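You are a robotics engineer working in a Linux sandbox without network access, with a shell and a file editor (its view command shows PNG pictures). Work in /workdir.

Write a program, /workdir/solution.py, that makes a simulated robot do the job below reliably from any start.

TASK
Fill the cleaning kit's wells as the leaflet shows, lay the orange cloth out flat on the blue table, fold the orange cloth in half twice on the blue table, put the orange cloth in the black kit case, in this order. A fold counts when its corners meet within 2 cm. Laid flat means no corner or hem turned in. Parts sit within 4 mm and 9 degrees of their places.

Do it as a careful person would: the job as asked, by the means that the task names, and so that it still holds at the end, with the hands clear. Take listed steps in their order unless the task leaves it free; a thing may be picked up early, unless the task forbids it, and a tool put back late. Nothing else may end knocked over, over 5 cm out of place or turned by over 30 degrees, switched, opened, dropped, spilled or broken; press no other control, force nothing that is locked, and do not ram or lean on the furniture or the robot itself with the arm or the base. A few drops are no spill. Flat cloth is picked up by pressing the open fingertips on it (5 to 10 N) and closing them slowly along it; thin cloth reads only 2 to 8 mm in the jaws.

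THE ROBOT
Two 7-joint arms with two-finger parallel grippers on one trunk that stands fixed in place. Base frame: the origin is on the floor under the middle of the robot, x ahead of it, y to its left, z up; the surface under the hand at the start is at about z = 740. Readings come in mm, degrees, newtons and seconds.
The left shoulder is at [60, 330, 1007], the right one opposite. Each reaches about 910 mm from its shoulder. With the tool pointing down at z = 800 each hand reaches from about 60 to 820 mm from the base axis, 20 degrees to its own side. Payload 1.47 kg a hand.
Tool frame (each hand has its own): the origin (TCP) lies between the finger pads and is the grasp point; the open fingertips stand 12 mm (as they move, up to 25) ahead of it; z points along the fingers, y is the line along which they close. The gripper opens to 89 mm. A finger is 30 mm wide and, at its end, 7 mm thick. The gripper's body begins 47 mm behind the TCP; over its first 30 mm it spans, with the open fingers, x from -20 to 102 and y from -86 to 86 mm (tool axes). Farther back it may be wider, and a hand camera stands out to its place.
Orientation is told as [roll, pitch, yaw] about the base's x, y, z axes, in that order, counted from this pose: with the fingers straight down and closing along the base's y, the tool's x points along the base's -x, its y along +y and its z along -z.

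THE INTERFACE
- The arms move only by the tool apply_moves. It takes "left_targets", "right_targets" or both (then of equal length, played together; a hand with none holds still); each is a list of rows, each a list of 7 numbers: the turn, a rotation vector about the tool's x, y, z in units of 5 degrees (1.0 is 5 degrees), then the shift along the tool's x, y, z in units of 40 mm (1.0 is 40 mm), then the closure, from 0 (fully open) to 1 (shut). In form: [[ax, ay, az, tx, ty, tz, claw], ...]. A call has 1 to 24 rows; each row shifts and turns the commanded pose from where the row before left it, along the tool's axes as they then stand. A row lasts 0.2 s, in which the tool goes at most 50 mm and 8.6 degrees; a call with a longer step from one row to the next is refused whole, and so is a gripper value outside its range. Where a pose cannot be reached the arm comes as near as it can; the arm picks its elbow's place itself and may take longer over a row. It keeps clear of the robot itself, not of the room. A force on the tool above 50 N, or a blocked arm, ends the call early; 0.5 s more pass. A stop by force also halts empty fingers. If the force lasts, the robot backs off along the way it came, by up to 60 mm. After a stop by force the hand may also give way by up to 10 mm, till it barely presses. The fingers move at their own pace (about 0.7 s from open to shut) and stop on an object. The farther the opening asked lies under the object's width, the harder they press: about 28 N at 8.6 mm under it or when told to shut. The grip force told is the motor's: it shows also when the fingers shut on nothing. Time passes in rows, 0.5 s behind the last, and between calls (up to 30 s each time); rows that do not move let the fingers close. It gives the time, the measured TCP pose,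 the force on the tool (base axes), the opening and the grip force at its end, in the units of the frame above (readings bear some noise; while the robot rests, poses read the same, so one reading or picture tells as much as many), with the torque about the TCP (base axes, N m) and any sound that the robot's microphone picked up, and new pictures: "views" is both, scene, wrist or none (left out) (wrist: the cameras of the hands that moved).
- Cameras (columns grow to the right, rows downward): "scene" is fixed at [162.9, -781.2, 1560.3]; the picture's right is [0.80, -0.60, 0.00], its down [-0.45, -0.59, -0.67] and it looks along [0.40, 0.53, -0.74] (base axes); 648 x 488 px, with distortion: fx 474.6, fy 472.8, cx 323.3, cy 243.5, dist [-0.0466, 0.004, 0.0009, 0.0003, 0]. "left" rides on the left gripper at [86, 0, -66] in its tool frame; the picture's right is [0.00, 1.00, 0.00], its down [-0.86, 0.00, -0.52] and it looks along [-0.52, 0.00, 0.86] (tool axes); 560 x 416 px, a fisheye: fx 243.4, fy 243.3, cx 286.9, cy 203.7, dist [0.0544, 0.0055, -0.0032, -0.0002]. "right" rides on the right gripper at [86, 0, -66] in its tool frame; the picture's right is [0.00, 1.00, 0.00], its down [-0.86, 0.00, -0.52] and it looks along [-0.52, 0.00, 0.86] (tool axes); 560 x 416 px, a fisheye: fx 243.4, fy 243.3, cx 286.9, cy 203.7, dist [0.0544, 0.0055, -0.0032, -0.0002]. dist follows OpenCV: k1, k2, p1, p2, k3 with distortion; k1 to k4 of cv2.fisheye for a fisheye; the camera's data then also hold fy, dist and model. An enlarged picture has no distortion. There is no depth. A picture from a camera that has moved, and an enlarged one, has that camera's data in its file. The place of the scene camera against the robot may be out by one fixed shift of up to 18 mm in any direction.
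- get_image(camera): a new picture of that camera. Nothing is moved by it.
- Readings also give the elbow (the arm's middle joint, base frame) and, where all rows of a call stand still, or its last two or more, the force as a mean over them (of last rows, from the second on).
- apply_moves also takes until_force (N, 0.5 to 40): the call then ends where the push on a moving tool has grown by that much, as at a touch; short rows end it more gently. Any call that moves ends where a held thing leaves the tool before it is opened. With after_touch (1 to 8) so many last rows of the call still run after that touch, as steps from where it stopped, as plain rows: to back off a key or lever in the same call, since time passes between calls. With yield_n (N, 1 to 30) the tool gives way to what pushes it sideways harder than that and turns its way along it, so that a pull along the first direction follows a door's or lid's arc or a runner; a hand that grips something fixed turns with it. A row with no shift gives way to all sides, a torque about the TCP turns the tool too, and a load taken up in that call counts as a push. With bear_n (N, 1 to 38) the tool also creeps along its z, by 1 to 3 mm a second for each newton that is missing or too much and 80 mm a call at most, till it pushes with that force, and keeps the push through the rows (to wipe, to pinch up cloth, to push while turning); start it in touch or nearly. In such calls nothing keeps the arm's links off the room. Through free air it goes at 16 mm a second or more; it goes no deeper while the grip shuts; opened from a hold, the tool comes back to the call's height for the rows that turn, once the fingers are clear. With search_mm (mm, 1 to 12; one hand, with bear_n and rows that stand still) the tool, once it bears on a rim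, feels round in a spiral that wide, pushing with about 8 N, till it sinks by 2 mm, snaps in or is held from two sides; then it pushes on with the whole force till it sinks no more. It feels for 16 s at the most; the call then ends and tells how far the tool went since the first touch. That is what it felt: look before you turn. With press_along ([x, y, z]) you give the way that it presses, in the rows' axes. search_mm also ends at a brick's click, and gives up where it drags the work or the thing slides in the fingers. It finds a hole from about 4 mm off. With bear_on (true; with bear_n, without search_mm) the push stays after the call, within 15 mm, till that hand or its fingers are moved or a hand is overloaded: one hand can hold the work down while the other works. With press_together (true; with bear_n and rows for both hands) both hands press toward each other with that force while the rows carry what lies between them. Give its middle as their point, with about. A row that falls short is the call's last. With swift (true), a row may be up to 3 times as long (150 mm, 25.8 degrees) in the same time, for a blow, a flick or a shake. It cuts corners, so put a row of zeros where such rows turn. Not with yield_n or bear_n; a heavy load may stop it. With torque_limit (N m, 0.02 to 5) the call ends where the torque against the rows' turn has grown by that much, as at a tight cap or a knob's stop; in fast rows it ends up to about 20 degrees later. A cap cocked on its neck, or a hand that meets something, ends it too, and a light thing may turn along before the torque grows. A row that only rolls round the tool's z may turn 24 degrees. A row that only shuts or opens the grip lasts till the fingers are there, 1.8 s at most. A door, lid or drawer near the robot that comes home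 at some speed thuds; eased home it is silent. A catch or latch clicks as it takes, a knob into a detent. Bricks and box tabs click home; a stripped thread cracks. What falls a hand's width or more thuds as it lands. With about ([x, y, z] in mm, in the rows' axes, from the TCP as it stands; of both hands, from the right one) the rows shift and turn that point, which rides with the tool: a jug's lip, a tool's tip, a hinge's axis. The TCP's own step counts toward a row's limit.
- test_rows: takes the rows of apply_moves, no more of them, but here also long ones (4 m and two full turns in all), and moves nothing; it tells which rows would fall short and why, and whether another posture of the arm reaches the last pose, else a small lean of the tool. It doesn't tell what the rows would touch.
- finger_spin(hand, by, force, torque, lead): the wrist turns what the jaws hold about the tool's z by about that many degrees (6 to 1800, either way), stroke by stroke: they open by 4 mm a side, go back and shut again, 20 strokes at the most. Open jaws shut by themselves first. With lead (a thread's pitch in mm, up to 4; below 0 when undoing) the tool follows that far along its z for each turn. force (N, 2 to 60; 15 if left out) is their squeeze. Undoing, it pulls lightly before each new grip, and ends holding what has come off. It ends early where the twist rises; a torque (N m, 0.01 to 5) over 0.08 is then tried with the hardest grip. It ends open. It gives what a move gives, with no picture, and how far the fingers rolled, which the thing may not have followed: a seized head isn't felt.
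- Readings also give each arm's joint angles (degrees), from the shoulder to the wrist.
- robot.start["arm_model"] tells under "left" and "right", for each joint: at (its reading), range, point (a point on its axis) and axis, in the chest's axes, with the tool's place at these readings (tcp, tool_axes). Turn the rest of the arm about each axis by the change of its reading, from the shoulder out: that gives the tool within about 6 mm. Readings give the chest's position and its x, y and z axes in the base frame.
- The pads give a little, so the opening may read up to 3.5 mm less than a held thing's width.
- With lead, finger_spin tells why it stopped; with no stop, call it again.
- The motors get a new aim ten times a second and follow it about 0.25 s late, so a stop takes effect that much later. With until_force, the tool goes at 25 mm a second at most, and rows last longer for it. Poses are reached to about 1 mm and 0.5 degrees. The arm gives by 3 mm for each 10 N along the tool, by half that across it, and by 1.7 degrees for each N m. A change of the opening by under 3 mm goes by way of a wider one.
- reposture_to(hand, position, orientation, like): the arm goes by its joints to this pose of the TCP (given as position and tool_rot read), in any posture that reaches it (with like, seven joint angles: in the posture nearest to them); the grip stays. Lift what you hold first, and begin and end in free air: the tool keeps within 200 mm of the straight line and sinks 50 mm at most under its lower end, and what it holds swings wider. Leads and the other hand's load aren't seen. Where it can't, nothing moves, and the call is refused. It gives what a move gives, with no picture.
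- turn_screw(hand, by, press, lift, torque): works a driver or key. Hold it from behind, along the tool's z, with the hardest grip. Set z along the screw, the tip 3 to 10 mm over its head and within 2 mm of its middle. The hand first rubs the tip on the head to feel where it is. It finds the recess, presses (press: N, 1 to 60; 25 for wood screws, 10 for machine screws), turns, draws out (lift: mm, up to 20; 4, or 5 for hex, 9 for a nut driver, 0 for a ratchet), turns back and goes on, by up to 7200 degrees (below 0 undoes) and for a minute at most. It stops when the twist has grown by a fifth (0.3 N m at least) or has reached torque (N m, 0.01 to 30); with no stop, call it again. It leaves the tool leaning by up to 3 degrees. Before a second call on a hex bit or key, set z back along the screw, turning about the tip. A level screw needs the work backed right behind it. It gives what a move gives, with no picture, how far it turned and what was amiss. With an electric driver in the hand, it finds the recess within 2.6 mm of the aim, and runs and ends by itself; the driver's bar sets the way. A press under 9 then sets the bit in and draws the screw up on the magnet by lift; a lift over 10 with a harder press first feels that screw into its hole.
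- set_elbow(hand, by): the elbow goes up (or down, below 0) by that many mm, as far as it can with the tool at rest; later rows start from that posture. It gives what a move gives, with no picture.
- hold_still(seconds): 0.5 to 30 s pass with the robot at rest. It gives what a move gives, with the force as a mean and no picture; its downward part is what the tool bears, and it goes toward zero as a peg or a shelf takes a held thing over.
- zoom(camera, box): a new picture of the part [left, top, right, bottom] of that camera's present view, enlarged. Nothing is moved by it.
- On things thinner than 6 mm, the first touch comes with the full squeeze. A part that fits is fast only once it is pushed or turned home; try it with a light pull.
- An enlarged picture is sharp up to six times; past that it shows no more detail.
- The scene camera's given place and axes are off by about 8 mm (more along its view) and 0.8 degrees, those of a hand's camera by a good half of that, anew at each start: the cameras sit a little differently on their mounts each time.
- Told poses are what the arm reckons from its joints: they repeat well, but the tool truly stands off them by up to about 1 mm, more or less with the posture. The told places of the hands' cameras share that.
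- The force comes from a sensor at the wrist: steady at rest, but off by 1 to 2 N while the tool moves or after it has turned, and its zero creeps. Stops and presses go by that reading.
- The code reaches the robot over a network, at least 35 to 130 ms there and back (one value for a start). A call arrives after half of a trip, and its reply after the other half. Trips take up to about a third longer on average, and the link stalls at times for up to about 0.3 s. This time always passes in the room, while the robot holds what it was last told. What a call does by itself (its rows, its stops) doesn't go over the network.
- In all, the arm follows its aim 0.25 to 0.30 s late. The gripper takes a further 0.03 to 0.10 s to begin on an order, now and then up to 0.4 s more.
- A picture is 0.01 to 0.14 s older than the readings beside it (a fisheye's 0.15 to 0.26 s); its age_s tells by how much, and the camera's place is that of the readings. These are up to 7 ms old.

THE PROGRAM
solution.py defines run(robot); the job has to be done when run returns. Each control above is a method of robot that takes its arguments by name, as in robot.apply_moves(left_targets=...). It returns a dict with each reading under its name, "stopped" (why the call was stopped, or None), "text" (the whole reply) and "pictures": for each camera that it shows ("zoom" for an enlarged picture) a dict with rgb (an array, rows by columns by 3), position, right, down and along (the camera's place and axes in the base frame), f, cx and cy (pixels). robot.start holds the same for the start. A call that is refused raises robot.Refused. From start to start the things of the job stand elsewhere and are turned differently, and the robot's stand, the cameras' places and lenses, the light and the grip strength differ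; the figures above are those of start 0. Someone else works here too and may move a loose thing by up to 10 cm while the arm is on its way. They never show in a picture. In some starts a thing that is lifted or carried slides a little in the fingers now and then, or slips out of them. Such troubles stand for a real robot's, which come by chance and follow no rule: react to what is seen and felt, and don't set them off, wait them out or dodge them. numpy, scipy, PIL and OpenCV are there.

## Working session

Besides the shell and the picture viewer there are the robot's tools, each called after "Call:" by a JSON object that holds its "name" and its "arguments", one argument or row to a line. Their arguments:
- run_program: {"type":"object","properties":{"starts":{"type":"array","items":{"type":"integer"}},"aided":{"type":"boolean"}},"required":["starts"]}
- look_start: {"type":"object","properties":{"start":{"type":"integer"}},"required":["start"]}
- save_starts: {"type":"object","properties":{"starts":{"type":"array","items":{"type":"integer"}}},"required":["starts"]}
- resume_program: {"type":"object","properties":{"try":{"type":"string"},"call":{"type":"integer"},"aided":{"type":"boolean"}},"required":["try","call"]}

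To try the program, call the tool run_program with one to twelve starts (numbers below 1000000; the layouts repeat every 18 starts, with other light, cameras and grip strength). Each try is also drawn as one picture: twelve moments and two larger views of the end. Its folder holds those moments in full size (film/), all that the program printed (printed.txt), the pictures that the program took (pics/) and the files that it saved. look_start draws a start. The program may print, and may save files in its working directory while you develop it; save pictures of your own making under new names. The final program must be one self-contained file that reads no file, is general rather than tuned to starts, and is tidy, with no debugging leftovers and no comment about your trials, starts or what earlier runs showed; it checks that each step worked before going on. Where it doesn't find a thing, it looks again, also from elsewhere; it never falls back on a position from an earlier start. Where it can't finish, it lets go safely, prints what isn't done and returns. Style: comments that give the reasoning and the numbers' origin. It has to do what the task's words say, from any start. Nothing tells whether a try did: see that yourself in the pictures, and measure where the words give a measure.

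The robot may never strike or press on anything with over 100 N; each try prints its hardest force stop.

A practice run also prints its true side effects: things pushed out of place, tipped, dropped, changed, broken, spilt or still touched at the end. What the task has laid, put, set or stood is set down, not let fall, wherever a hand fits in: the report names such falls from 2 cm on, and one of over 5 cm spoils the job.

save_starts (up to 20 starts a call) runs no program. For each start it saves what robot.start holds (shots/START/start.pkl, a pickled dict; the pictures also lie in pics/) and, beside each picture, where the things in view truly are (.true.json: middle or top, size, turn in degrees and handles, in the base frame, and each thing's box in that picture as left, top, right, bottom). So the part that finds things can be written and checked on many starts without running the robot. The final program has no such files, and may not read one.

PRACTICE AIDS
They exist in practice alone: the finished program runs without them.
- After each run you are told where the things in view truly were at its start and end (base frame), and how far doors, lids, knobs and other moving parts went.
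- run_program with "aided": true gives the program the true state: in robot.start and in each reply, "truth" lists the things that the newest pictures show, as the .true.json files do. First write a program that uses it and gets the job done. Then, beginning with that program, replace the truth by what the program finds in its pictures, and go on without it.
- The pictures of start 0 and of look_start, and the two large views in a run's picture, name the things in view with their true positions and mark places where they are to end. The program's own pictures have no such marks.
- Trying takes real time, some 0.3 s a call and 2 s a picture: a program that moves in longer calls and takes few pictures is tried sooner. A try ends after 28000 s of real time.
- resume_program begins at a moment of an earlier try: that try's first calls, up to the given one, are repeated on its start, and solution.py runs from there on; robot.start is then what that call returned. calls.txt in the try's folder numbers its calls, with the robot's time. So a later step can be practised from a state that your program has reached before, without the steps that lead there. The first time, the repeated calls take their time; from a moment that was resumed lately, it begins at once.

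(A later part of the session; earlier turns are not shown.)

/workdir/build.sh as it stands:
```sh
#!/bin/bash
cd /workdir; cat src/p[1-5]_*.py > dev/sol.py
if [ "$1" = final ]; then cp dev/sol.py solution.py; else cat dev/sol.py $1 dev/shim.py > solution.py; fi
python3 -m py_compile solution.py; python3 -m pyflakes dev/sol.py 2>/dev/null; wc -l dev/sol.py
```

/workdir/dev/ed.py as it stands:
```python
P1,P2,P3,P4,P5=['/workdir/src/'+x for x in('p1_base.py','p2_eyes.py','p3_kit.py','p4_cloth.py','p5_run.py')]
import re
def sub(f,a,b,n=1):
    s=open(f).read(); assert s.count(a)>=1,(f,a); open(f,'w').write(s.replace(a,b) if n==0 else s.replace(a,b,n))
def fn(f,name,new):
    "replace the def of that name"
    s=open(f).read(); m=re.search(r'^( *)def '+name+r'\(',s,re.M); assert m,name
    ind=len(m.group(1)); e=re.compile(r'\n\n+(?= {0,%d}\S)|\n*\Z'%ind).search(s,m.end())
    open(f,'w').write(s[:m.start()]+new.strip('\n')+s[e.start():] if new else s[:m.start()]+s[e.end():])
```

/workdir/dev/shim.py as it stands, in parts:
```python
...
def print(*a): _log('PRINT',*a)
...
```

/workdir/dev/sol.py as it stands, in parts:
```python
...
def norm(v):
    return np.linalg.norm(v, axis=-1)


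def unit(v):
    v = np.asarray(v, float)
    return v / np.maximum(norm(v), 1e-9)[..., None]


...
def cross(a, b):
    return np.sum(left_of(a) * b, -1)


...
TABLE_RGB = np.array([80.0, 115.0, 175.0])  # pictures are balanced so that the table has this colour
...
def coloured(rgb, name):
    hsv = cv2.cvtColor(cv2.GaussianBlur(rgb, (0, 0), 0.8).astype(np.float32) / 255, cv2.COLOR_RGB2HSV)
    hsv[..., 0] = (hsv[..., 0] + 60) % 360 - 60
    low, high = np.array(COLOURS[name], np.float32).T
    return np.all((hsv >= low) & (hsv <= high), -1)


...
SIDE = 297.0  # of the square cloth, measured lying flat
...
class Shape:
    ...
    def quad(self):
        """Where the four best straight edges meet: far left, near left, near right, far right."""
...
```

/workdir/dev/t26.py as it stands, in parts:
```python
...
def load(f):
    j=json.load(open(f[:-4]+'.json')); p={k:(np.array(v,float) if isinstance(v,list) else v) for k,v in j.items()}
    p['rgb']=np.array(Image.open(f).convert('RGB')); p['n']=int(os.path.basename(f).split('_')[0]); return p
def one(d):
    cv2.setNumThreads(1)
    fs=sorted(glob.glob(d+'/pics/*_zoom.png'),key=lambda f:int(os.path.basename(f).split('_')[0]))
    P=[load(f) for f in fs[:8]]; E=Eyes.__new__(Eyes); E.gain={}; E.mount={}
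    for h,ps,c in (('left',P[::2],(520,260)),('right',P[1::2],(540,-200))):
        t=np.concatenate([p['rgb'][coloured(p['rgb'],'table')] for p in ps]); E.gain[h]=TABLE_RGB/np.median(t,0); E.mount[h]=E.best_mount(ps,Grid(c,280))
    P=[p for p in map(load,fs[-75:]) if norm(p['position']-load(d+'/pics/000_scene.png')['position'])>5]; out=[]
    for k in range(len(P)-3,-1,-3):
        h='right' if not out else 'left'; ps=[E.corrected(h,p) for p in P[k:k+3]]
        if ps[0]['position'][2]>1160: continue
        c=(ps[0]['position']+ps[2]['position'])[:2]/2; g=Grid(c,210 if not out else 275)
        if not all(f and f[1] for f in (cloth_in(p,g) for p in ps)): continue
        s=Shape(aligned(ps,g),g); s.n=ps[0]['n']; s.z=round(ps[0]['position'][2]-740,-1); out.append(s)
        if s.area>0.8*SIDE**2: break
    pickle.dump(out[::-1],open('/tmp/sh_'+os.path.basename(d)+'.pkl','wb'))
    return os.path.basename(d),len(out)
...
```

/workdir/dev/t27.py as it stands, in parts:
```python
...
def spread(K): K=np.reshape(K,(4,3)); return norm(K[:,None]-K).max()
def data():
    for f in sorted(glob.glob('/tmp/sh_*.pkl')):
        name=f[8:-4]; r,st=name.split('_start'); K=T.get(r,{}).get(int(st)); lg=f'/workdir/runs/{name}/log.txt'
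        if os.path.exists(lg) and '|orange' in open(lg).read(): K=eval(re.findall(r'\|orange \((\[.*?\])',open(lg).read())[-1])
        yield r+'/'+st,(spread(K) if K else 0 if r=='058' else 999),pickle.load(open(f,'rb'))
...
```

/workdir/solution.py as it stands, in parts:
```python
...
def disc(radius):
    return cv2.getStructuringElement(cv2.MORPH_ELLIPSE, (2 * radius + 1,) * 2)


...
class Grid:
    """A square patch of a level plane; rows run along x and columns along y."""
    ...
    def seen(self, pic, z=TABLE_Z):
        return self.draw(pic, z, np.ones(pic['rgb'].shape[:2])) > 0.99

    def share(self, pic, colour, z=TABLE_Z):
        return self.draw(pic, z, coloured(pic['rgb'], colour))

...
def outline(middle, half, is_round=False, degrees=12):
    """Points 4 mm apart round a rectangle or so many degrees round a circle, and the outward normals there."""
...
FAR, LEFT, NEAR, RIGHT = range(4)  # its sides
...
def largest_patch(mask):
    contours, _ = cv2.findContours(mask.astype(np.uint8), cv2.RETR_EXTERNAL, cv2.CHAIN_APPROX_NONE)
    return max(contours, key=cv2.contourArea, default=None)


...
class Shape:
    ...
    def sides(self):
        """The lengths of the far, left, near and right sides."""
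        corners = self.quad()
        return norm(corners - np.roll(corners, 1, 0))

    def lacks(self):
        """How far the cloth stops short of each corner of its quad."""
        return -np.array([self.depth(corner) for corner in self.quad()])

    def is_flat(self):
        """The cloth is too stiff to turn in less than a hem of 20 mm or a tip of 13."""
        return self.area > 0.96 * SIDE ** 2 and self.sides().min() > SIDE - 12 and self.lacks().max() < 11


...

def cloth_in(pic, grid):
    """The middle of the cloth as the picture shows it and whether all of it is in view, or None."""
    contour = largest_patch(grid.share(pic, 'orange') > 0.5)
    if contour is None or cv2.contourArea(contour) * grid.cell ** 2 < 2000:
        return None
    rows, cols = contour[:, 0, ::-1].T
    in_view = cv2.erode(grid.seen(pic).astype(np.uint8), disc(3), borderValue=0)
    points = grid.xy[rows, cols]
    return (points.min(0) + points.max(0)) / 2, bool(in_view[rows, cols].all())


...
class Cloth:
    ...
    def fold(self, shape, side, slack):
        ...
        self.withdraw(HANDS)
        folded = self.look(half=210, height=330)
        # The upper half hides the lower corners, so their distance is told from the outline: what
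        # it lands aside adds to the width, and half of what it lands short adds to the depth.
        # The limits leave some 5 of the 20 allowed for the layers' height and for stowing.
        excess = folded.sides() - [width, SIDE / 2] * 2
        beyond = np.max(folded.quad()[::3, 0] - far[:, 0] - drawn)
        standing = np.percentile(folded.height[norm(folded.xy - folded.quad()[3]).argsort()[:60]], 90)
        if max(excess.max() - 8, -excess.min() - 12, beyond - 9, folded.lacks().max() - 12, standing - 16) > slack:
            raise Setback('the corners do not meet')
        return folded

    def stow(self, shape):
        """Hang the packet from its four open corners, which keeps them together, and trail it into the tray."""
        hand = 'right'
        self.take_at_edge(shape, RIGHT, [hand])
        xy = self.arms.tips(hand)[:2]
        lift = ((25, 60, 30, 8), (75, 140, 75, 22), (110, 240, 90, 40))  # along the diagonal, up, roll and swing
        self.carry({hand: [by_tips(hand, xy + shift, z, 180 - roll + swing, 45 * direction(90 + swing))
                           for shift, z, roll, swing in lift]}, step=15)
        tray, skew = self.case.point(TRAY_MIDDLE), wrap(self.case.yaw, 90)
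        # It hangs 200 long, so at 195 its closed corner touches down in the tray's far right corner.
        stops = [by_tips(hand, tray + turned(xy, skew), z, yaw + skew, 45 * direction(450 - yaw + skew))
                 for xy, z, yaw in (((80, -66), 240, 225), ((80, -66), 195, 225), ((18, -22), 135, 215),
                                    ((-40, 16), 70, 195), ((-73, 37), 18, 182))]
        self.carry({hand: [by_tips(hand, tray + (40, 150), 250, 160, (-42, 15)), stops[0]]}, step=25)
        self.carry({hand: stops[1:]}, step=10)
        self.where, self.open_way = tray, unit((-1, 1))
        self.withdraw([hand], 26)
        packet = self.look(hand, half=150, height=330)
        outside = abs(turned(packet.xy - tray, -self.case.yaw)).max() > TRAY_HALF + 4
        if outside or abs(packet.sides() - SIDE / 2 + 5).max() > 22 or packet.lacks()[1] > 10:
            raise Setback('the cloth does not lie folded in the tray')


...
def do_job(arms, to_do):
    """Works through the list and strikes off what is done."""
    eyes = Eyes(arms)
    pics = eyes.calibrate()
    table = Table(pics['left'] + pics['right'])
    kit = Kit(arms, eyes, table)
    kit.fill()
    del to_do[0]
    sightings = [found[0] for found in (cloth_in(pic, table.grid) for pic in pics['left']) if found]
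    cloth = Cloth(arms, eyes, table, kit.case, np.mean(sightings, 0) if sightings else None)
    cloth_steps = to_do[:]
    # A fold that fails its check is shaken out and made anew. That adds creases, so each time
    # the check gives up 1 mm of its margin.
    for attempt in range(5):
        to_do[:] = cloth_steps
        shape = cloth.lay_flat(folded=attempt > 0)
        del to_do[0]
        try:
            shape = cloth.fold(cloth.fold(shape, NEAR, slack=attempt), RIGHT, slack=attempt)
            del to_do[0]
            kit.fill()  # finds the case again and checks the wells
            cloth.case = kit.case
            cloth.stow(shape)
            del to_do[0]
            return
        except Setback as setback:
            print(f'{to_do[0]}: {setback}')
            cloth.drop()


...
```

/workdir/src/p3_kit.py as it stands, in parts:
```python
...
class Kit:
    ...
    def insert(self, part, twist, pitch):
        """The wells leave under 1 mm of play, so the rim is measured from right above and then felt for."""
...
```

View /workdir/pics/a.png

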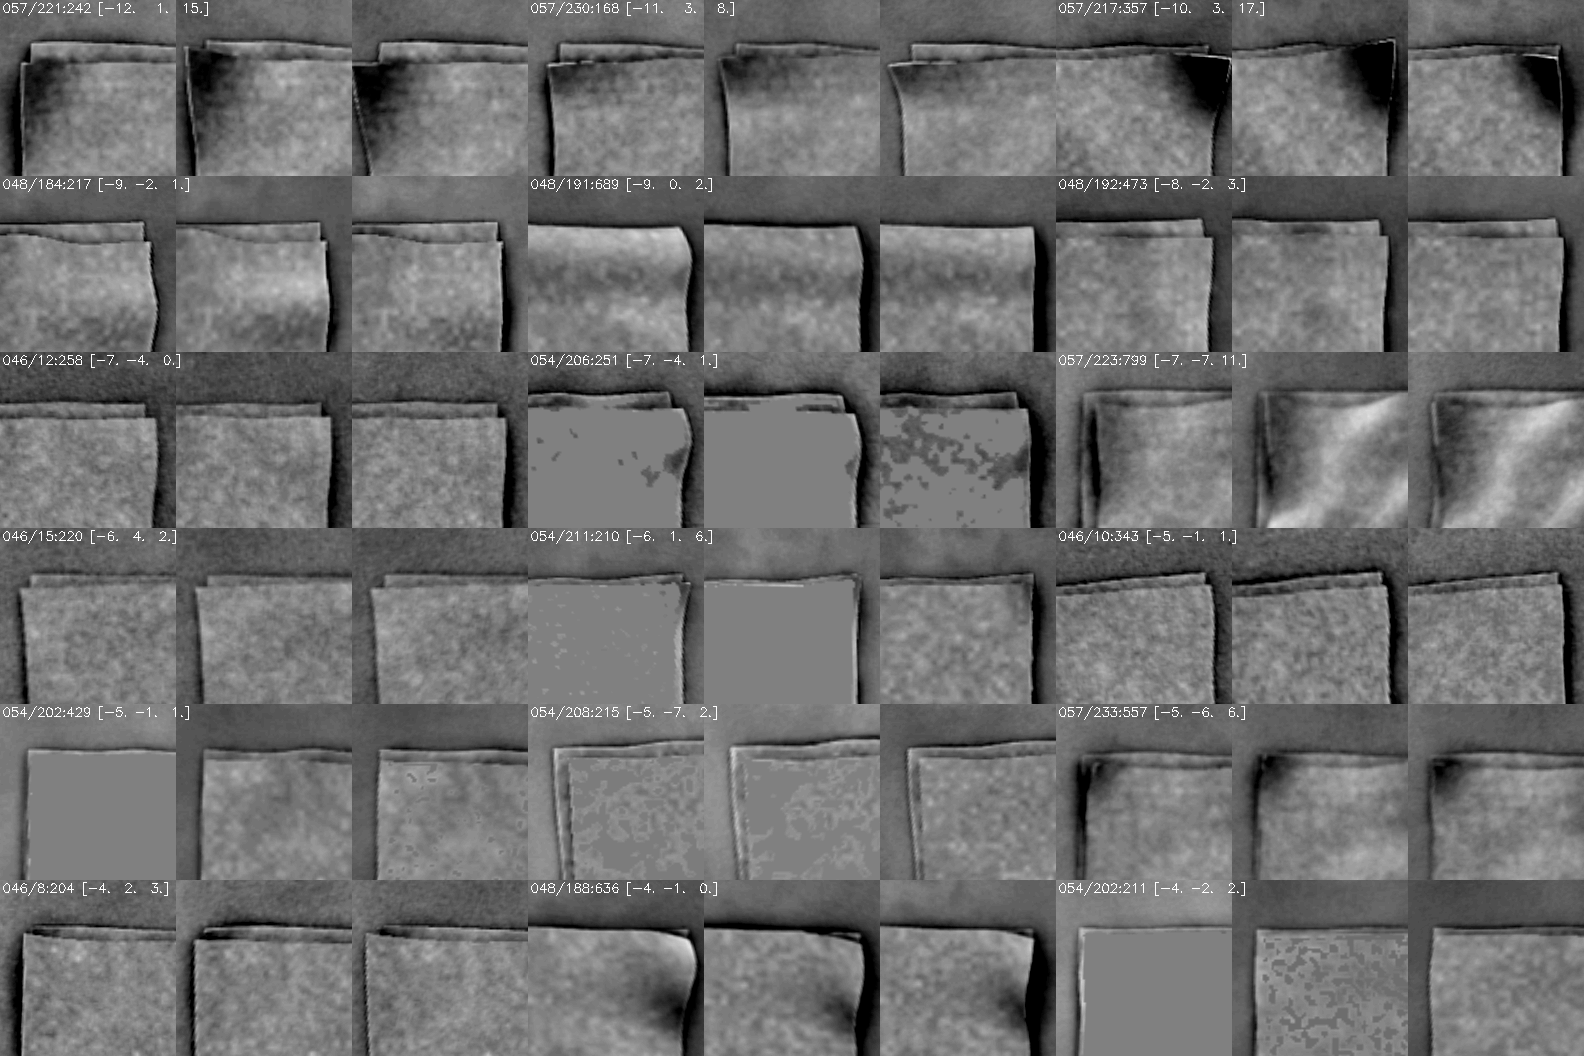

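```bash
cd /workdir/dev && cat > t31.py <<'EOF'
from t27 import *
def kink(s,c):
    xy=s.xy; a,b=np.roll(xy,4,0),np.roll(xy,-4,0); k=cross(unit(b-a),xy-a)   # >0: concave
    d=norm(xy-s.quad()[c]); m=(k>np.roll(k,1))&(k>=np.roll(k,-1))&(d<50)&(d>11)&(k>0.55)
    return ' '.join('%d:%.1f'%t for t in zip(d[m],k[m]))
R=[]
for name,sp,S in data():
    if sp>60 or not S or S[-1].area>0.3*SIDE**2: continue
    Q=[s for s in S[:-1] if s.area/SIDE**2<0.35]
    if not Q: continue
    t=(kink(Q[0],3),kink(Q[-1],2),kink(S[-1],1))
    if any(t) or sp>17: R.append((sp,'%s %2d | %s | %s | %s'%(name,sp,*t)))
for r in sorted(R,reverse=True): print(r[1])
print()
for name,kind,pics,s,K in pickle.load(open('/tmp/folds.pkl','rb')):
    if kind!='H' and name<'050':
        t=kink(s,norm(s.quad()-K.mean(0)[:2]).argmin())
        if t or spread(K)>19: print(name,kind,round(spread(K)),round(norm(K[:,None,:2]-K[:,:2]).max()),t)
EOF
python3 t31.py; cd ..; b=runs/071_start293/pics; python3 - <<'EOF'
import sys; sys.path.insert(0,'/workdir/dev')
from t26 import *
d='/workdir/runs/071_start293/pics/'
fs=sorted(glob.glob(d+'*_zoom.png')); P=[load(f) for f in fs[:8:2]]
gain=TABLE_RGB/np.median(np.concatenate([p['rgb'][coloured(p['rgb'],'table')] for p in P]),0); print(gain)
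row=[]
for n in (415,417,419,421,423,425):
    im=np.clip(load(d+f'{n}_zoom.png')['rgb']*gain,0,255).astype(np.uint8); m=coloured(im,'orange'); im[m]=(255,0,255); row.append(cv2.resize(im,(480,480),interpolation=cv2.INTER_AREA))
Image.fromarray(np.vstack([np.hstack(row[:3]),np.hstack(row[3:])])).save('/workdir/pics/a.png')
EOF
```

```text
054/204 31 |  | 20:1.0 24:0.6 | 28:1.4
054/208 27 | 17:0.9 | 18:1.3 31:0.9 | 40:0.7 12:1.5
071/277 25 | 29:0.8 18:1.2 | 15:1.4 27:0.6 | 19:1.1 28:0.9
071/293 25 | 30:0.6 45:0.6 |  | 39:1.6
054/203 22 |  |  | 18:0.7
054/202 21 | 36:0.6 | 19:0.6 22:0.7 | 
057/224 21 |  | 39:0.7 29:0.8 | 11:1.6 19:0.8
071/283 19 | 39:0.6 | 43:0.6 12:0.6 37:0.6 | 11:0.9
057/222 16 | 13:0.6 43:0.6 | 28:0.7 | 
057/220 16 | 24:0.6 | 16:0.6 31:0.6 | 17:0.6 26:0.6
054/209 15 |  | 38:0.6 | 24:0.6
054/200 15 | 12:1.3 31:0.6 | 37:1.3 22:1.4 13:2.3 30:0.8 | 
067/270 15 | 34:0.7 | 13:0.9 | 11:1.8
071/287 15 | 38:0.6 |  | 47:0.7
054/213 15 |  | 43:0.6 17:0.7 25:0.6 | 
057/221 14 | 47:0.6 | 48:0.6 | 11:1.2
057/217 14 |  | 38:0.8 | 
067/272 14 | 25:0.6 48:0.6 | 37:0.6 | 
071/266 13 | 49:0.7 19:0.7 37:0.6 | 26:0.6 | 
057/232 13 | 35:0.7 | 23:0.9 | 
067/265 12 | 19:0.6 27:0.6 |  | 
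057/223 12 |  | 15:0.9 26:0.6 | 12:0.9
067/274 12 |  | 35:0.6 | 17:0.6
054/206 12 |  | 40:0.8 | 
071/276 12 | 41:0.8 | 19:0.6 | 
057/230 12 | 25:0.6 48:0.6 | 32:0.6 | 
057/207 12 |  | 22:0.6 | 
071/278 12 |  | 29:0.6 | 25:0.7
054/210 12 |  | 11:0.6 27:0.7 | 
067/271 11 |  | 15:0.6 | 25:0.7 33:0.6
067/268 11 | 16:0.6 |  | 45:0.6
057/219 11 | 13:0.6 | 27:0.6 | 
054/198 10 | 13:0.6 40:0.6 | 20:0.7 | 
067/275 10 | 22:0.6 | 25:0.6 | 
067/273 10 | 16:0.6 |  | 
067/267 10 |  | 29:0.6 | 
057/233 10 |  | 30:0.6 47:0.8 29:0.7 | 22:0.6
067/269  9 |  |  | 11:0.8
071/280  9 |  | 43:1.0 19:0.6 29:0.6 | 26:0.6
057/226  9 |  | 25:0.6 | 45:0.6
071/279  9 |  | 29:0.7 44:0.7 | 43:0.6
054/211  8 | 32:0.6 |  | 
071/281  8 |  | 21:0.6 | 16:0.6
067/264  8 | 24:0.6 | 15:0.7 24:0.6 | 
071/284  7 | 29:0.7 22:0.7 |  | 
071/288  6 | 43:0.9 | 41:1.0 49:0.6 | 
058/245  0 |  | 27:0.6 46:0.7 | 
058/244  0 | 41:0.6 | 20:0.6 29:0.8 39:0.7 | 
058/243  0 |  | 27:0.9 | 
058/242  0 |  | 38:0.6 11:0.6 31:0.6 | 
058/241  0 | 15:0.6 | 42:0.6 28:0.7 | 
058/239  0 |  | 42:0.6 34:0.6 | 
058/238  0 | 24:0.6 | 24:0.6 30:0.9 | 40:0.7
058/237  0 |  | 15:0.6 30:0.6 | 
058/236  0 | 37:0.6 | 25:1.2 21:0.8 33:0.7 46:0.6 | 
058/235  0 |  | 29:0.6 | 12:0.6
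058/234  0 |  | 18:0.7 28:0.7 | 

046/0:322 T 32 32 23:1.2 17:1.3
046/15:252 Q 10 10 42:0.7
046/17:217 Q 18 17 14:1.3
046/3:270 Q 14 12 29:0.6
046/4:247 Q 17 16 31:0.6 12:1.0
046/5:300 Q 20 19 
046/8:287 T 28 27 20:0.6
048/181:209 Q 7 6 35:0.6
048/181:251 T 7 6 47:0.7
048/183:211 Q 10 10 29:0.6
048/183:603 Q 20 12 22:0.6
048/183:646 T 21 18 17:1.4
048/184:250 Q 16 16 33:0.6
048/184:292 T 19 19 42:0.6 18:1.3
048/184:560 T 11 11 14:0.8
048/187:328 Q 10 9 44:0.6
048/187:544 Q 11 9 45:0.8
048/189:701 Q 12 10 42:0.6
048/192:265 Q 12 10 30:0.6
048/194:450 Q 17 12 35:0.6 20:0.7 43:1.1
048/196:241 Q 30 26 
048/196:451 Q 13 12 28:0.6
048/197:255 T 9 9 48:0.9
048/197:507 T 9 9 21:0.6
[1.06666667 1.0952381  1.17449664]
```

View /workdir/pics/a.png

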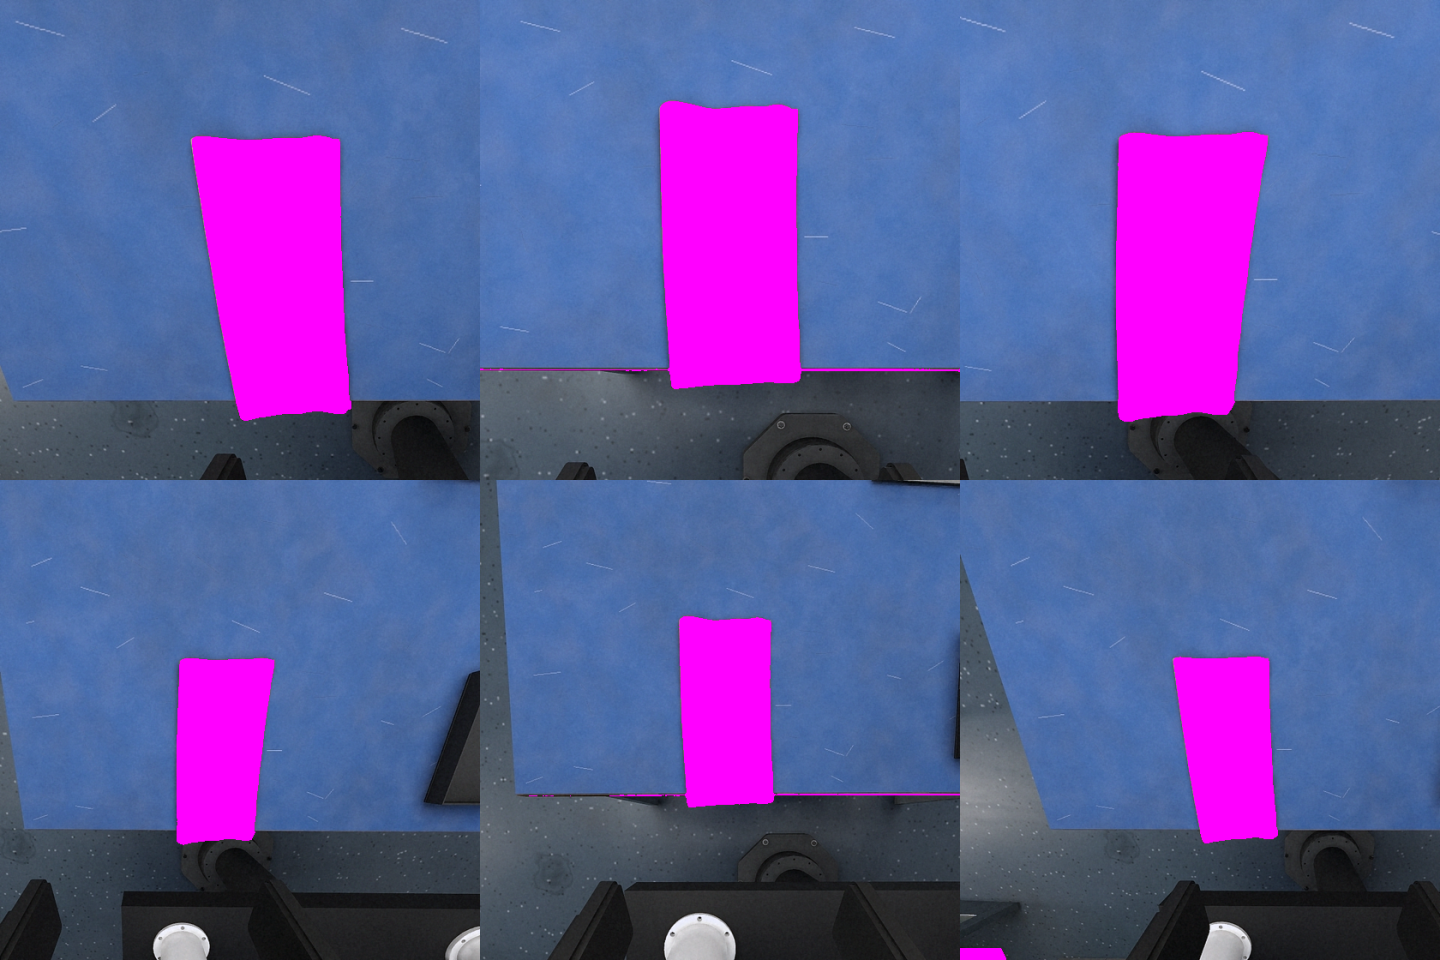

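```bash
cd /workdir/dev && cat > _e.py <<'EOF'
from ed import *
sub(P4,'''    def is_flat(self):''','''    def stray(self, number):
        """How far from that corner of the quad a layer's tip shows, by jutting out or by a kink in the outline."""
        corners, before, after = self.quad(), np.roll(self.xy, 4, 0), np.roll(self.xy, -4, 0)
        kink = cross(unit(after - before), self.xy - before)
        jut = cross(self.xy[:, None] - corners, unit(np.roll(corners, -1, 0) - corners)).max(1)
        distances = norm(self.xy - corners[number])[(kink > 1) | (jut > 7)]  # even layers make up to 0.8 and 4
        return distances[distances < 40].max(initial=0)

    def is_flat(self):''')
fn(P4,'cloth_in','''def cloth_in(pic, grid):
    """The middle of the cloth as the picture shows it and whether all of it is in view, or None."""
    strip = np.ones((int(9 / grid.cell) | 1, 1))  # the table's brown side passes for orange and shows up to 7 wide
    contour = largest_patch(cv2.morphologyEx(grid.share(pic, 'orange'), cv2.MORPH_OPEN, strip) > 0.5)
    if contour is None or cv2.contourArea(contour) * grid.cell ** 2 < 2000:
        return None
    rows, cols = contour[:, 0, ::-1].T
    in_view = cv2.erode(grid.seen(pic).astype(np.uint8), disc(3), borderValue=0)
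    points = grid.xy[rows, cols]
    return (points.min(0) + points.max(0)) / 2, bool(in_view[rows, cols].all())''')
EOF
python3 _e.py; cd ..; ./build.sh final; cp final_071.py solution.py; cd dev; cat > t32.py <<'EOF'
from t27 import *
R=[]
for name,sp,S in data():
    if sp>60 or not S or S[-1].area>0.3*SIDE**2: continue
    H=[s for s in S if 0.4<s.area/SIDE**2<0.6]; Q=[s for s in S[:-1] if s.area/SIDE**2<0.35]
    if not (Q and H): continue
    t=(H[0].stray(0),H[0].stray(3),Q[0].stray(0),Q[0].stray(3),S[-1].stray(1))
    if max(t)>14 or sp>17: R.append((sp,'%s %2d | %2d %2d | %2d %2d | %2d'%(name,sp,*t)))
for r in sorted(R,reverse=True): print(r[1])
for name,kind,pics,s,K in pickle.load(open('/tmp/folds.pkl','rb')):
    if kind!='H' and name<'050':
        t=s.stray(norm(s.quad()-K.mean(0)[:2]).argmin())
        if t>14 or spread(K)>19: print(name,kind,round(spread(K)),round(t))
from t26 import load
for n in (415,417,423,430):
    p=load(f'/workdir/runs/071_start293/pics/{n}_zoom.png'); p['rgb']=np.clip(p['rgb']*[1.067,1.095,1.174],0,255).astype(np.uint8)
    print(cloth_in(p,Grid((460,290),280)),cloth_in(p,Grid((550,50),640,4.0)))
EOF
python3 t32.py
```

```text
1729 dev/sol.py
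054/204 31 |  0 12 | 23  0 | 29
054/208 27 |  0 14 | 12  0 | 12
071/277 25 | 18  0 |  0 18 | 19
071/293 25 |  0  0 |  0  0 | 39
054/203 22 |  0  0 |  0  0 |  0
054/202 21 |  0  7 |  0  0 |  0
057/224 21 |  0  0 |  0  0 | 11
071/283 19 |  0  0 |  0  0 |  0
057/222 16 |  0 30 |  0  0 |  0
071/266 13 |  6  0 | 18  0 |  0
058/234  0 | 26  0 |  0  0 |  0
046/0:322 T 32 24
046/17:217 Q 18 15
046/5:300 Q 20 19
046/8:287 T 28 0
048/183:603 Q 20 10
048/183:646 T 21 18
048/184:292 T 19 18
048/196:241 Q 30 0
(array([465.5, 274.5]), True) (array([464., 276.]), True)
(array([470., 274.]), True) (array([470., 274.]), True)
(array([471.5, 272.5]), True) (array([472., 272.]), True)
(array([470., 273.]), True) (array([470., 272.]), True)
```

```bash
cd /workdir/dev && cat > _e.py <<'EOF'
from ed import *
sub(P4,'''        if max(excess.max() - 8, -excess.min() - 12, beyond - 9, folded.lacks().max() - 12, standing - 16) > slack:
''','''        stray = folded.stray(3) if side == RIGHT else 0  # an inner layer's corner, where both folds' errors add up
        if max(excess.max() - 8, -excess.min() - 12, beyond - 9, folded.lacks().max() - 12,
               standing - 16, stray - 17) > slack:
''')
sub(P4,'''    def stow(self, shape):''','''    def stow(self, shape, slack):''')
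sub(P4,'''        if outside or abs(packet.sides() - SIDE / 2 + 5).max() > 22 or packet.lacks()[1] > 10:
''','''        fanned = max(packet.lacks()[1] - 10, packet.stray(1) - 17) > slack
        if outside or fanned or abs(packet.sides() - SIDE / 2 + 5).max() > 22:
''')
sub(P5,"cloth.stow(shape)","cloth.stow(shape, slack=attempt)")
EOF
python3 _e.py; cd ..; ./build.sh final; awk 'length>120{print FILENAME": "FNR": "length}' solution.py; cp -r src src_072; cp solution.py final_072.py
```

```text
1732 dev/sol.py
```

Call:
{"name": "run_program", "arguments": {
  "starts": [294,295,296,297,298,299,300,301,302,303,304,305]
}}

```text
start 294: the program ran to its end; ended at 797 s after 357 calls; force stops 0; side effects: none; picture: runs/072_start294/film.png
truly, at the start (base frame, mm): solvent bottle middle [772.0, -178.0, 784.0], turned -80.0 degrees; swab tube middle [632.0, -241.0, 781.0], turned -50.0 degrees; reel cleaner middle [650.0, -147.0, 776.0], turned -125.0 degrees; orange cloth middle [637.0, 254.0, 761.0], its own corners [[560.0, 306.0, 745.0], [633.0, 255.0, 741.0], [591.0, 197.0, 751.0], [675.0, 352.0, 741.0]], 26% lying open; blue table top [680.0, 50.0, 740.0], turned -90.0 degrees; black kit case top [490.0, -204.0, 744.0], turned -90.0 degrees
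truly, at the end (base frame, mm): solvent bottle middle [553.0, -343.0, 787.0], turned -90.0 degrees; swab tube middle [493.0, -343.0, 785.0], turned -90.0 degrees; reel cleaner middle [430.0, -343.0, 780.0], turned -91.0 degrees; orange cloth middle [477.0, -207.0, 754.0], its own corners [[417.0, -131.0, 745.0], [421.0, -135.0, 750.0], [421.0, -133.0, 748.0], [421.0, -130.0, 746.0]], 23% lying open; blue table top [680.0, 50.0, 740.0], turned -90.0 degrees; black kit case top [490.0, -204.0, 744.0], turned -90.0 degrees; black kit case middle [490.0, -240.0, 755.0], turned -90.0 degrees
all done

start 295: the program ran to its end; ended at 741 s after 342 calls; force stops 0; side effects: none; picture: runs/072_start295/film.png
truly, at the start (base frame, mm): solvent bottle middle [596.0, -453.0, 784.0], turned -128.0 degrees; swab tube middle [600.0, -164.0, 781.0], turned -80.0 degrees; reel cleaner middle [660.0, -323.0, 776.0], turned -153.0 degrees; orange cloth middle [560.0, 223.0, 760.0], its own corners [[465.0, 248.0, 745.0], [535.0, 204.0, 743.0], [538.0, 180.0, 763.0], [597.0, 333.0, 741.0]], 28% lying open; blue table top [630.0, 0.0, 740.0], turned -90.0 degrees; black kit case top [440.0, -254.0, 744.0], turned -90.0 degrees; black kit case middle [440.0, -290.0, 755.0], turned -90.0 degrees; leaflet middle [827.0, -327.0, 873.0], turned -97.0 degrees
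truly, at the end (base frame, mm): solvent bottle middle [501.0, -393.0, 787.0], turned -89.0 degrees; swab tube middle [443.0, -392.0, 785.0], turned -90.0 degrees; reel cleaner middle [379.0, -391.0, 780.0], turned -90.0 degrees; orange cloth middle [431.0, -248.0, 750.0], its own corners [[360.0, -184.0, 752.0], [359.0, -179.0, 745.0], [361.0, -178.0, 746.0], [363.0, -178.0, 750.0]], 25% lying open; blue table top [630.0, 0.0, 740.0], turned -90.0 degrees; black kit case top [440.0, -253.0, 744.0], turned -90.0 degrees; black kit case middle [440.0, -290.0, 755.0], turned -90.0 degrees
all done

start 296: the program ran to its end; ended at 730 s after 320 calls; force stops 0; side effects: none; picture: runs/072_start296/film.png
truly, at the start (base frame, mm): solvent bottle middle [619.0, -145.0, 784.0], turned -22.0 degrees; swab tube middle [497.0, 12.0, 781.0], turned 122.0 degrees; reel cleaner middle [627.0, -321.0, 776.0], turned -85.0 degrees; orange cloth middle [477.0, 284.0, 760.0], its own corners [[394.0, 337.0, 751.0], [457.0, 282.0, 741.0], [451.0, 176.0, 742.0], [566.0, 378.0, 741.0]], 30% lying open; blue table top [580.0, 50.0, 740.0], turned -90.0 degrees; black kit case top [390.0, -204.0, 744.0], turned -90.0 degrees; black kit case middle [390.0, -240.0, 755.0], turned -90.0 degrees; leaflet middle [783.0, -254.0, 873.0], turned -94.0 degrees
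truly, at the end (base frame, mm): solvent bottle middle [453.0, -343.0, 787.0], turned -89.0 degrees; swab tube middle [393.0, -343.0, 785.0], turned -91.0 degrees; reel cleaner middle [330.0, -341.0, 780.0], turned -91.0 degrees; orange cloth middle [380.0, -199.0, 753.0], its own corners [[313.0, -125.0, 745.0], [316.0, -125.0, 749.0], [315.0, -129.0, 750.0], [312.0, -134.0, 750.0]], 24% lying open; blue table top [580.0, 50.0, 740.0], turned -90.0 degrees; black kit case top [390.0, -204.0, 744.0], turned -90.0 degrees; black kit case middle [390.0, -240.0, 755.0], turned -90.0 degrees; leaflet middle [783.0, -254.0, 873.0], turned -94.0 degrees
all done

start 297: the program ran to its end; ended at 754 s after 332 calls; force stops 0; side effects: none; picture: runs/072_start297/film.png
truly, at the start (base frame, mm): solvent bottle middle [555.0, -192.0, 784.0], turned -25.0 degrees; swab tube middle [607.0, -64.0, 781.0], turned 114.0 degrees; reel cleaner middle [578.0, 102.0, 776.0], turned 12.0 degrees; orange cloth middle [485.0, 337.0, 759.0], its own corners [[421.0, 406.0, 751.0], [480.0, 346.0, 741.0], [425.0, 300.0, 745.0], [563.0, 425.0, 741.0]], 27% lying open; blue table top [580.0, 150.0, 740.0], turned -90.0 degrees; black kit case top [390.0, -104.0, 744.0], turned -90.0 degrees
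truly, at the end (base frame, mm): solvent bottle middle [453.0, -241.0, 787.0], turned -89.0 degrees; swab tube middle [393.0, -242.0, 785.0], turned -90.0 degrees; reel cleaner middle [330.0, -243.0, 780.0], turned -90.0 degrees; orange cloth middle [381.0, -105.0, 751.0], its own corners [[318.0, -33.0, 749.0], [317.0, -36.0, 754.0], [317.0, -29.0, 746.0], [324.0, -25.0, 747.0]], 25% lying open; blue table top [580.0, 150.0, 740.0], turned -90.0 degrees; black kit case top [390.0, -104.0, 744.0], turned -90.0 degrees; black kit case middle [390.0, -140.0, 755.0], turned -90.0 degrees
all done

start 298: the program ran to its end; ended at 768 s after 332 calls; force stops 0; side effects: none; picture: runs/072_start298/film.png
truly, at the start (base frame, mm): solvent bottle middle [618.0, -241.0, 784.0], turned 92.0 degrees; swab tube middle [560.0, -54.0, 781.0], turned 76.0 degrees; reel cleaner middle [547.0, -149.0, 776.0], turned -161.0 degrees; orange cloth middle [464.0, 318.0, 763.0], its own corners [[417.0, 395.0, 748.0], [450.0, 317.0, 741.0], [405.0, 286.0, 741.0], [549.0, 385.0, 741.0]], 24% lying open; blue table top [580.0, 150.0, 740.0], turned -90.0 degrees; black kit case top [390.0, -104.0, 744.0], turned -90.0 degrees; black kit case middle [390.0, -140.0, 755.0], turned -90.0 degrees; leaflet middle [776.0, -80.0, 873.0], turned -95.0 degrees
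truly, at the end (base frame, mm): solvent bottle middle [453.0, -243.0, 787.0], turned -88.0 degrees; swab tube middle [392.0, -243.0, 785.0], turned -91.0 degrees; reel cleaner middle [331.0, -241.0, 780.0], turned -90.0 degrees; orange cloth middle [383.0, -105.0, 749.0], its own corners [[321.0, -31.0, 748.0], [318.0, -32.0, 752.0], [316.0, -30.0, 745.0], [320.0, -27.0, 746.0]], 25% lying open; blue table top [580.0, 150.0, 740.0], turned -90.0 degrees; black kit case top [390.0, -104.0, 744.0], turned -90.0 degrees; black kit case middle [390.0, -140.0, 755.0], turned -90.0 degrees
all done

start 299: the program ran to its end; ended at 737 s after 332 calls; force stops 0; side effects: none; picture: runs/072_start299/film.png
truly, at the start (base frame, mm): solvent bottle middle [543.0, 55.0, 784.0], turned -87.0 degrees; swab tube middle [616.0, 95.0, 781.0], turned -34.0 degrees; reel cleaner middle [638.0, -83.0, 776.0], turned -155.0 degrees; orange cloth middle [465.0, 391.0, 759.0], its own corners [[398.0, 460.0, 741.0], [461.0, 400.0, 741.0], [403.0, 354.0, 751.0], [546.0, 485.0, 741.0]], 26% lying open; blue table top [580.0, 150.0, 740.0], turned -90.0 degrees; black kit case top [408.0, -246.0, 744.0], turned 1.0 degrees; black kit case middle [444.0, -245.0, 755.0], turned 1.0 degrees
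truly, at the end (base frame, mm): solvent bottle middle [546.0, -180.0, 787.0], turned 1.0 degrees; swab tube middle [546.0, -240.0, 785.0], turned 2.0 degrees; reel cleaner middle [548.0, -302.0, 780.0], turned 2.0 degrees; orange cloth middle [405.0, -239.0, 752.0], its own corners [[337.0, -184.0, 766.0], [336.0, -186.0, 770.0], [329.0, -181.0, 764.0], [339.0, -176.0, 765.0]], 25% lying open; blue table top [580.0, 150.0, 740.0], turned -90.0 degrees; black kit case top [408.0, -246.0, 744.0], turned 1.0 degrees; black kit case middle [444.0, -245.0, 755.0], turned 1.0 degrees
all done

start 300: the program ran to its end; ended at 768 s after 340 calls; force stops 0; side effects: none; picture: runs/072_start300/film.png
truly, at the start (base frame, mm): solvent bottle middle [794.0, -396.0, 784.0], turned -179.0 degrees; swab tube middle [676.0, -80.0, 781.0], turned 154.0 degrees; reel cleaner middle [739.0, -269.0, 776.0], turned -77.0 degrees; orange cloth middle [608.0, 244.0, 763.0], its own corners [[561.0, 323.0, 760.0], [554.0, 251.0, 743.0], [529.0, 212.0, 741.0], [677.0, 309.0, 741.0]], 21% lying open; blue table top [730.0, 50.0, 740.0], turned -90.0 degrees; black kit case top [540.0, -204.0, 744.0], turned -90.0 degrees
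truly, at the end (base frame, mm): solvent bottle middle [602.0, -341.0, 787.0], turned -90.0 degrees; swab tube middle [542.0, -343.0, 785.0], turned -92.0 degrees; reel cleaner middle [481.0, -342.0, 780.0], turned -90.0 degrees; orange cloth middle [528.0, -197.0, 754.0], its own corners [[464.0, -128.0, 750.0], [457.0, -128.0, 747.0], [453.0, -128.0, 745.0], [458.0, -138.0, 752.0]], 24% lying open; blue table top [730.0, 50.0, 740.0], turned -90.0 degrees; black kit case top [540.0, -204.0, 744.0], turned -90.0 degrees; black kit case middle [540.0, -240.0, 755.0], turned -90.0 degrees
all done

start 301: the program ran to its end; ended at 841 s after 384 calls; force stops 0; side effects: none; picture: runs/072_start301/film.png
truly, at the start (base frame, mm): solvent bottle middle [734.0, -360.0, 784.0], turned -19.0 degrees; swab tube middle [709.0, -275.0, 781.0], turned -146.0 degrees; reel cleaner middle [648.0, -148.0, 776.0], turned -14.0 degrees; orange cloth middle [532.0, 209.0, 759.0], its own corners [[461.0, 274.0, 749.0], [522.0, 207.0, 743.0], [490.0, 161.0, 756.0], [592.0, 310.0, 741.0]], 27% lying open; blue table top [680.0, 0.0, 740.0], turned -90.0 degrees; black kit case top [490.0, -254.0, 744.0], turned -90.0 degrees
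truly, at the end (base frame, mm): solvent bottle middle [553.0, -393.0, 787.0], turned -89.0 degrees; swab tube middle [493.0, -393.0, 785.0], turned -94.0 degrees; reel cleaner middle [430.0, -392.0, 780.0], turned -90.0 degrees; orange cloth middle [482.0, -256.0, 752.0], its own corners [[423.0, -184.0, 748.0], [420.0, -183.0, 750.0], [419.0, -178.0, 745.0], [422.0, -179.0, 747.0]], 24% lying open; blue table top [680.0, 0.0, 740.0], turned -90.0 degrees; black kit case top [490.0, -254.0, 744.0], turned -90.0 degrees; black kit case middle [490.0, -290.0, 755.0], turned -90.0 degrees
reel cleaner: stopped in row 13 (right hand): the held thing left the tool; the commanded pose is now the measured one
reel cleaner: stopped in row 2 (right hand): the held thing left the tool; the commanded pose is now the measured one
all done

start 302: the program ran to its end; ended at 1479 s after 668 calls; force stops 0; side effects: none; picture: runs/072_start302/film.png
truly, at the start (base frame, mm): solvent bottle middle [670.0, -225.0, 784.0], turned 81.0 degrees; swab tube middle [745.0, -282.0, 781.0], turned 89.0 degrees; reel cleaner middle [709.0, -60.0, 776.0], turned 85.0 degrees; orange cloth middle [613.0, 298.0, 757.0], its own corners [[538.0, 363.0, 743.0], [600.0, 293.0, 741.0], [645.0, 152.0, 741.0], [683.0, 409.0, 741.0]], 36% lying open; blue table top [680.0, 50.0, 740.0], turned -90.0 degrees; black kit case top [490.0, -204.0, 744.0], turned -90.0 degrees
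truly, at the end (base frame, mm): solvent bottle middle [551.0, -342.0, 787.0], turned -88.0 degrees; swab tube middle [491.0, -342.0, 785.0], turned -92.0 degrees; reel cleaner middle [430.0, -342.0, 780.0], turned -91.0 degrees; orange cloth middle [484.0, -202.0, 751.0], its own corners [[409.0, -134.0, 746.0], [412.0, -132.0, 745.0], [416.0, -135.0, 751.0], [420.0, -129.0, 750.0]], 25% lying open; blue table top [680.0, 50.0, 740.0], turned -90.0 degrees; black kit case top [490.0, -204.0, 744.0], turned -90.0 degrees; black kit case middle [490.0, -240.0, 755.0], turned -90.0 degrees
reel cleaner: stopped in row 8 (right hand): the held thing left the tool; the commanded pose is now the measured one
reel cleaner: it has fallen over
reel cleaner: it has fallen over
folding the cloth: the cloth could not be taken at the table's edge
folding the cloth: the corners do not meet
all done

start 303: the program ran to its end; ended at 774 s after 344 calls; force stops 0; side effects: none; picture: runs/072_start303/film.png
truly, at the start (base frame, mm): solvent bottle middle [651.0, -373.0, 784.0], turned -66.0 degrees; swab tube middle [660.0, -215.0, 781.0], turned 159.0 degrees; reel cleaner middle [512.0, -27.0, 776.0], turned 172.0 degrees; orange cloth middle [497.0, 243.0, 765.0], its own corners [[446.0, 314.0, 750.0], [461.0, 257.0, 741.0], [423.0, 211.0, 742.0], [597.0, 302.0, 741.0]], 22% lying open; blue table top [630.0, 50.0, 740.0], turned -90.0 degrees; black kit case top [440.0, -204.0, 744.0], turned -90.0 degrees; black kit case middle [440.0, -240.0, 755.0], turned -90.0 degrees
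truly, at the end (base frame, mm): solvent bottle middle [501.0, -342.0, 787.0], turned -90.0 degrees; swab tube middle [443.0, -342.0, 785.0], turned -91.0 degrees; reel cleaner middle [380.0, -341.0, 780.0], turned -91.0 degrees; orange cloth middle [432.0, -198.0, 750.0], its own corners [[358.0, -135.0, 750.0], [361.0, -133.0, 749.0], [363.0, -127.0, 747.0], [359.0, -131.0, 745.0]], 25% lying open; blue table top [630.0, 50.0, 740.0], turned -90.0 degrees; black kit case top [440.0, -204.0, 744.0], turned -90.0 degrees; black kit case middle [440.0, -240.0, 755.0], turned -90.0 degrees
all done

start 304: the program ran to its end; ended at 2444 s after 1049 calls; force stops 0; side effects: none; picture: runs/072_start304/film.png
truly, at the start (base frame, mm): solvent bottle middle [683.0, -159.0, 784.0], turned 16.0 degrees; swab tube middle [627.0, -227.0, 781.0], turned 78.0 degrees; reel cleaner middle [620.0, -50.0, 776.0], turned 174.0 degrees; orange cloth middle [487.0, 211.0, 762.0], its own corners [[408.0, 274.0, 751.0], [480.0, 207.0, 741.0], [445.0, 175.0, 771.0], [528.0, 314.0, 741.0]], 27% lying open; blue table top [630.0, 0.0, 740.0], turned -90.0 degrees; black kit case top [440.0, -254.0, 744.0], turned -90.0 degrees; black kit case middle [440.0, -290.0, 755.0], turned -90.0 degrees
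truly, at the end (base frame, mm): solvent bottle middle [503.0, -391.0, 787.0], turned -89.0 degrees; swab tube middle [443.0, -391.0, 785.0], turned -90.0 degrees; reel cleaner middle [381.0, -392.0, 780.0], turned -90.0 degrees; orange cloth middle [437.0, -247.0, 751.0], its own corners [[369.0, -173.0, 746.0], [366.0, -177.0, 745.0], [369.0, -183.0, 754.0], [374.0, -177.0, 748.0]], 24% lying open; blue table top [630.0, 0.0, 740.0], turned -90.0 degrees; black kit case top [440.0, -254.0, 744.0], turned -90.0 degrees; black kit case middle [440.0, -290.0, 755.0], turned -90.0 degrees
reel cleaner: stopped in row 5 (right hand): the held thing left the tool; the commanded pose is now the measured one
reel cleaner: stopped in row 18 (right hand): the held thing left the tool; the commanded pose is now the measured one
reel cleaner: stopped in row 2 (right hand): the held thing left the tool; the commanded pose is now the measured one
folding the cloth: the corners do not meet
folding the cloth: the corners do not meet
folding the cloth: the corners do not meet
all done

start 305: the program ran to its end; ended at 751 s after 336 calls; force stops 0; side effects: none; picture: runs/072_start305/film.png
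truly, at the start (base frame, mm): solvent bottle middle [636.0, -43.0, 784.0], turned 52.0 degrees; swab tube middle [583.0, -204.0, 781.0], turned 61.0 degrees; reel cleaner middle [641.0, -145.0, 776.0], turned -114.0 degrees; orange cloth middle [522.0, 184.0, 758.0], its own corners [[458.0, 257.0, 741.0], [483.0, 198.0, 741.0], [522.0, 52.0, 741.0], [607.0, 278.0, 741.0]], 34% lying open; blue table top [630.0, 0.0, 740.0], turned -90.0 degrees; black kit case top [440.0, -254.0, 744.0], turned -90.0 degrees; black kit case middle [440.0, -290.0, 755.0], turned -90.0 degrees; leaflet middle [791.0, -152.0, 873.0], turned -94.0 degrees
truly, at the end (base frame, mm): solvent bottle middle [502.0, -393.0, 787.0], turned -90.0 degrees; swab tube middle [443.0, -391.0, 785.0], turned -88.0 degrees; reel cleaner middle [380.0, -393.0, 780.0], turned -90.0 degrees; orange cloth middle [433.0, -248.0, 753.0], its own corners [[358.0, -182.0, 745.0], [362.0, -185.0, 750.0], [366.0, -179.0, 748.0], [363.0, -180.0, 747.0]], 24% lying open; blue table top [630.0, 0.0, 740.0], turned -90.0 degrees; black kit case top [440.0, -254.0, 744.0], turned -90.0 degrees; black kit case middle [440.0, -290.0, 755.0], turned -90.0 degrees
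solvent bottle: stopped in row 7 (right hand): the held thing left the tool; the commanded pose is now the measured one
solvent bottle: stopped in row 1 (right hand): the held thing left the tool; the commanded pose is now the measured one
reel cleaner: it did not go into its well
all done
```

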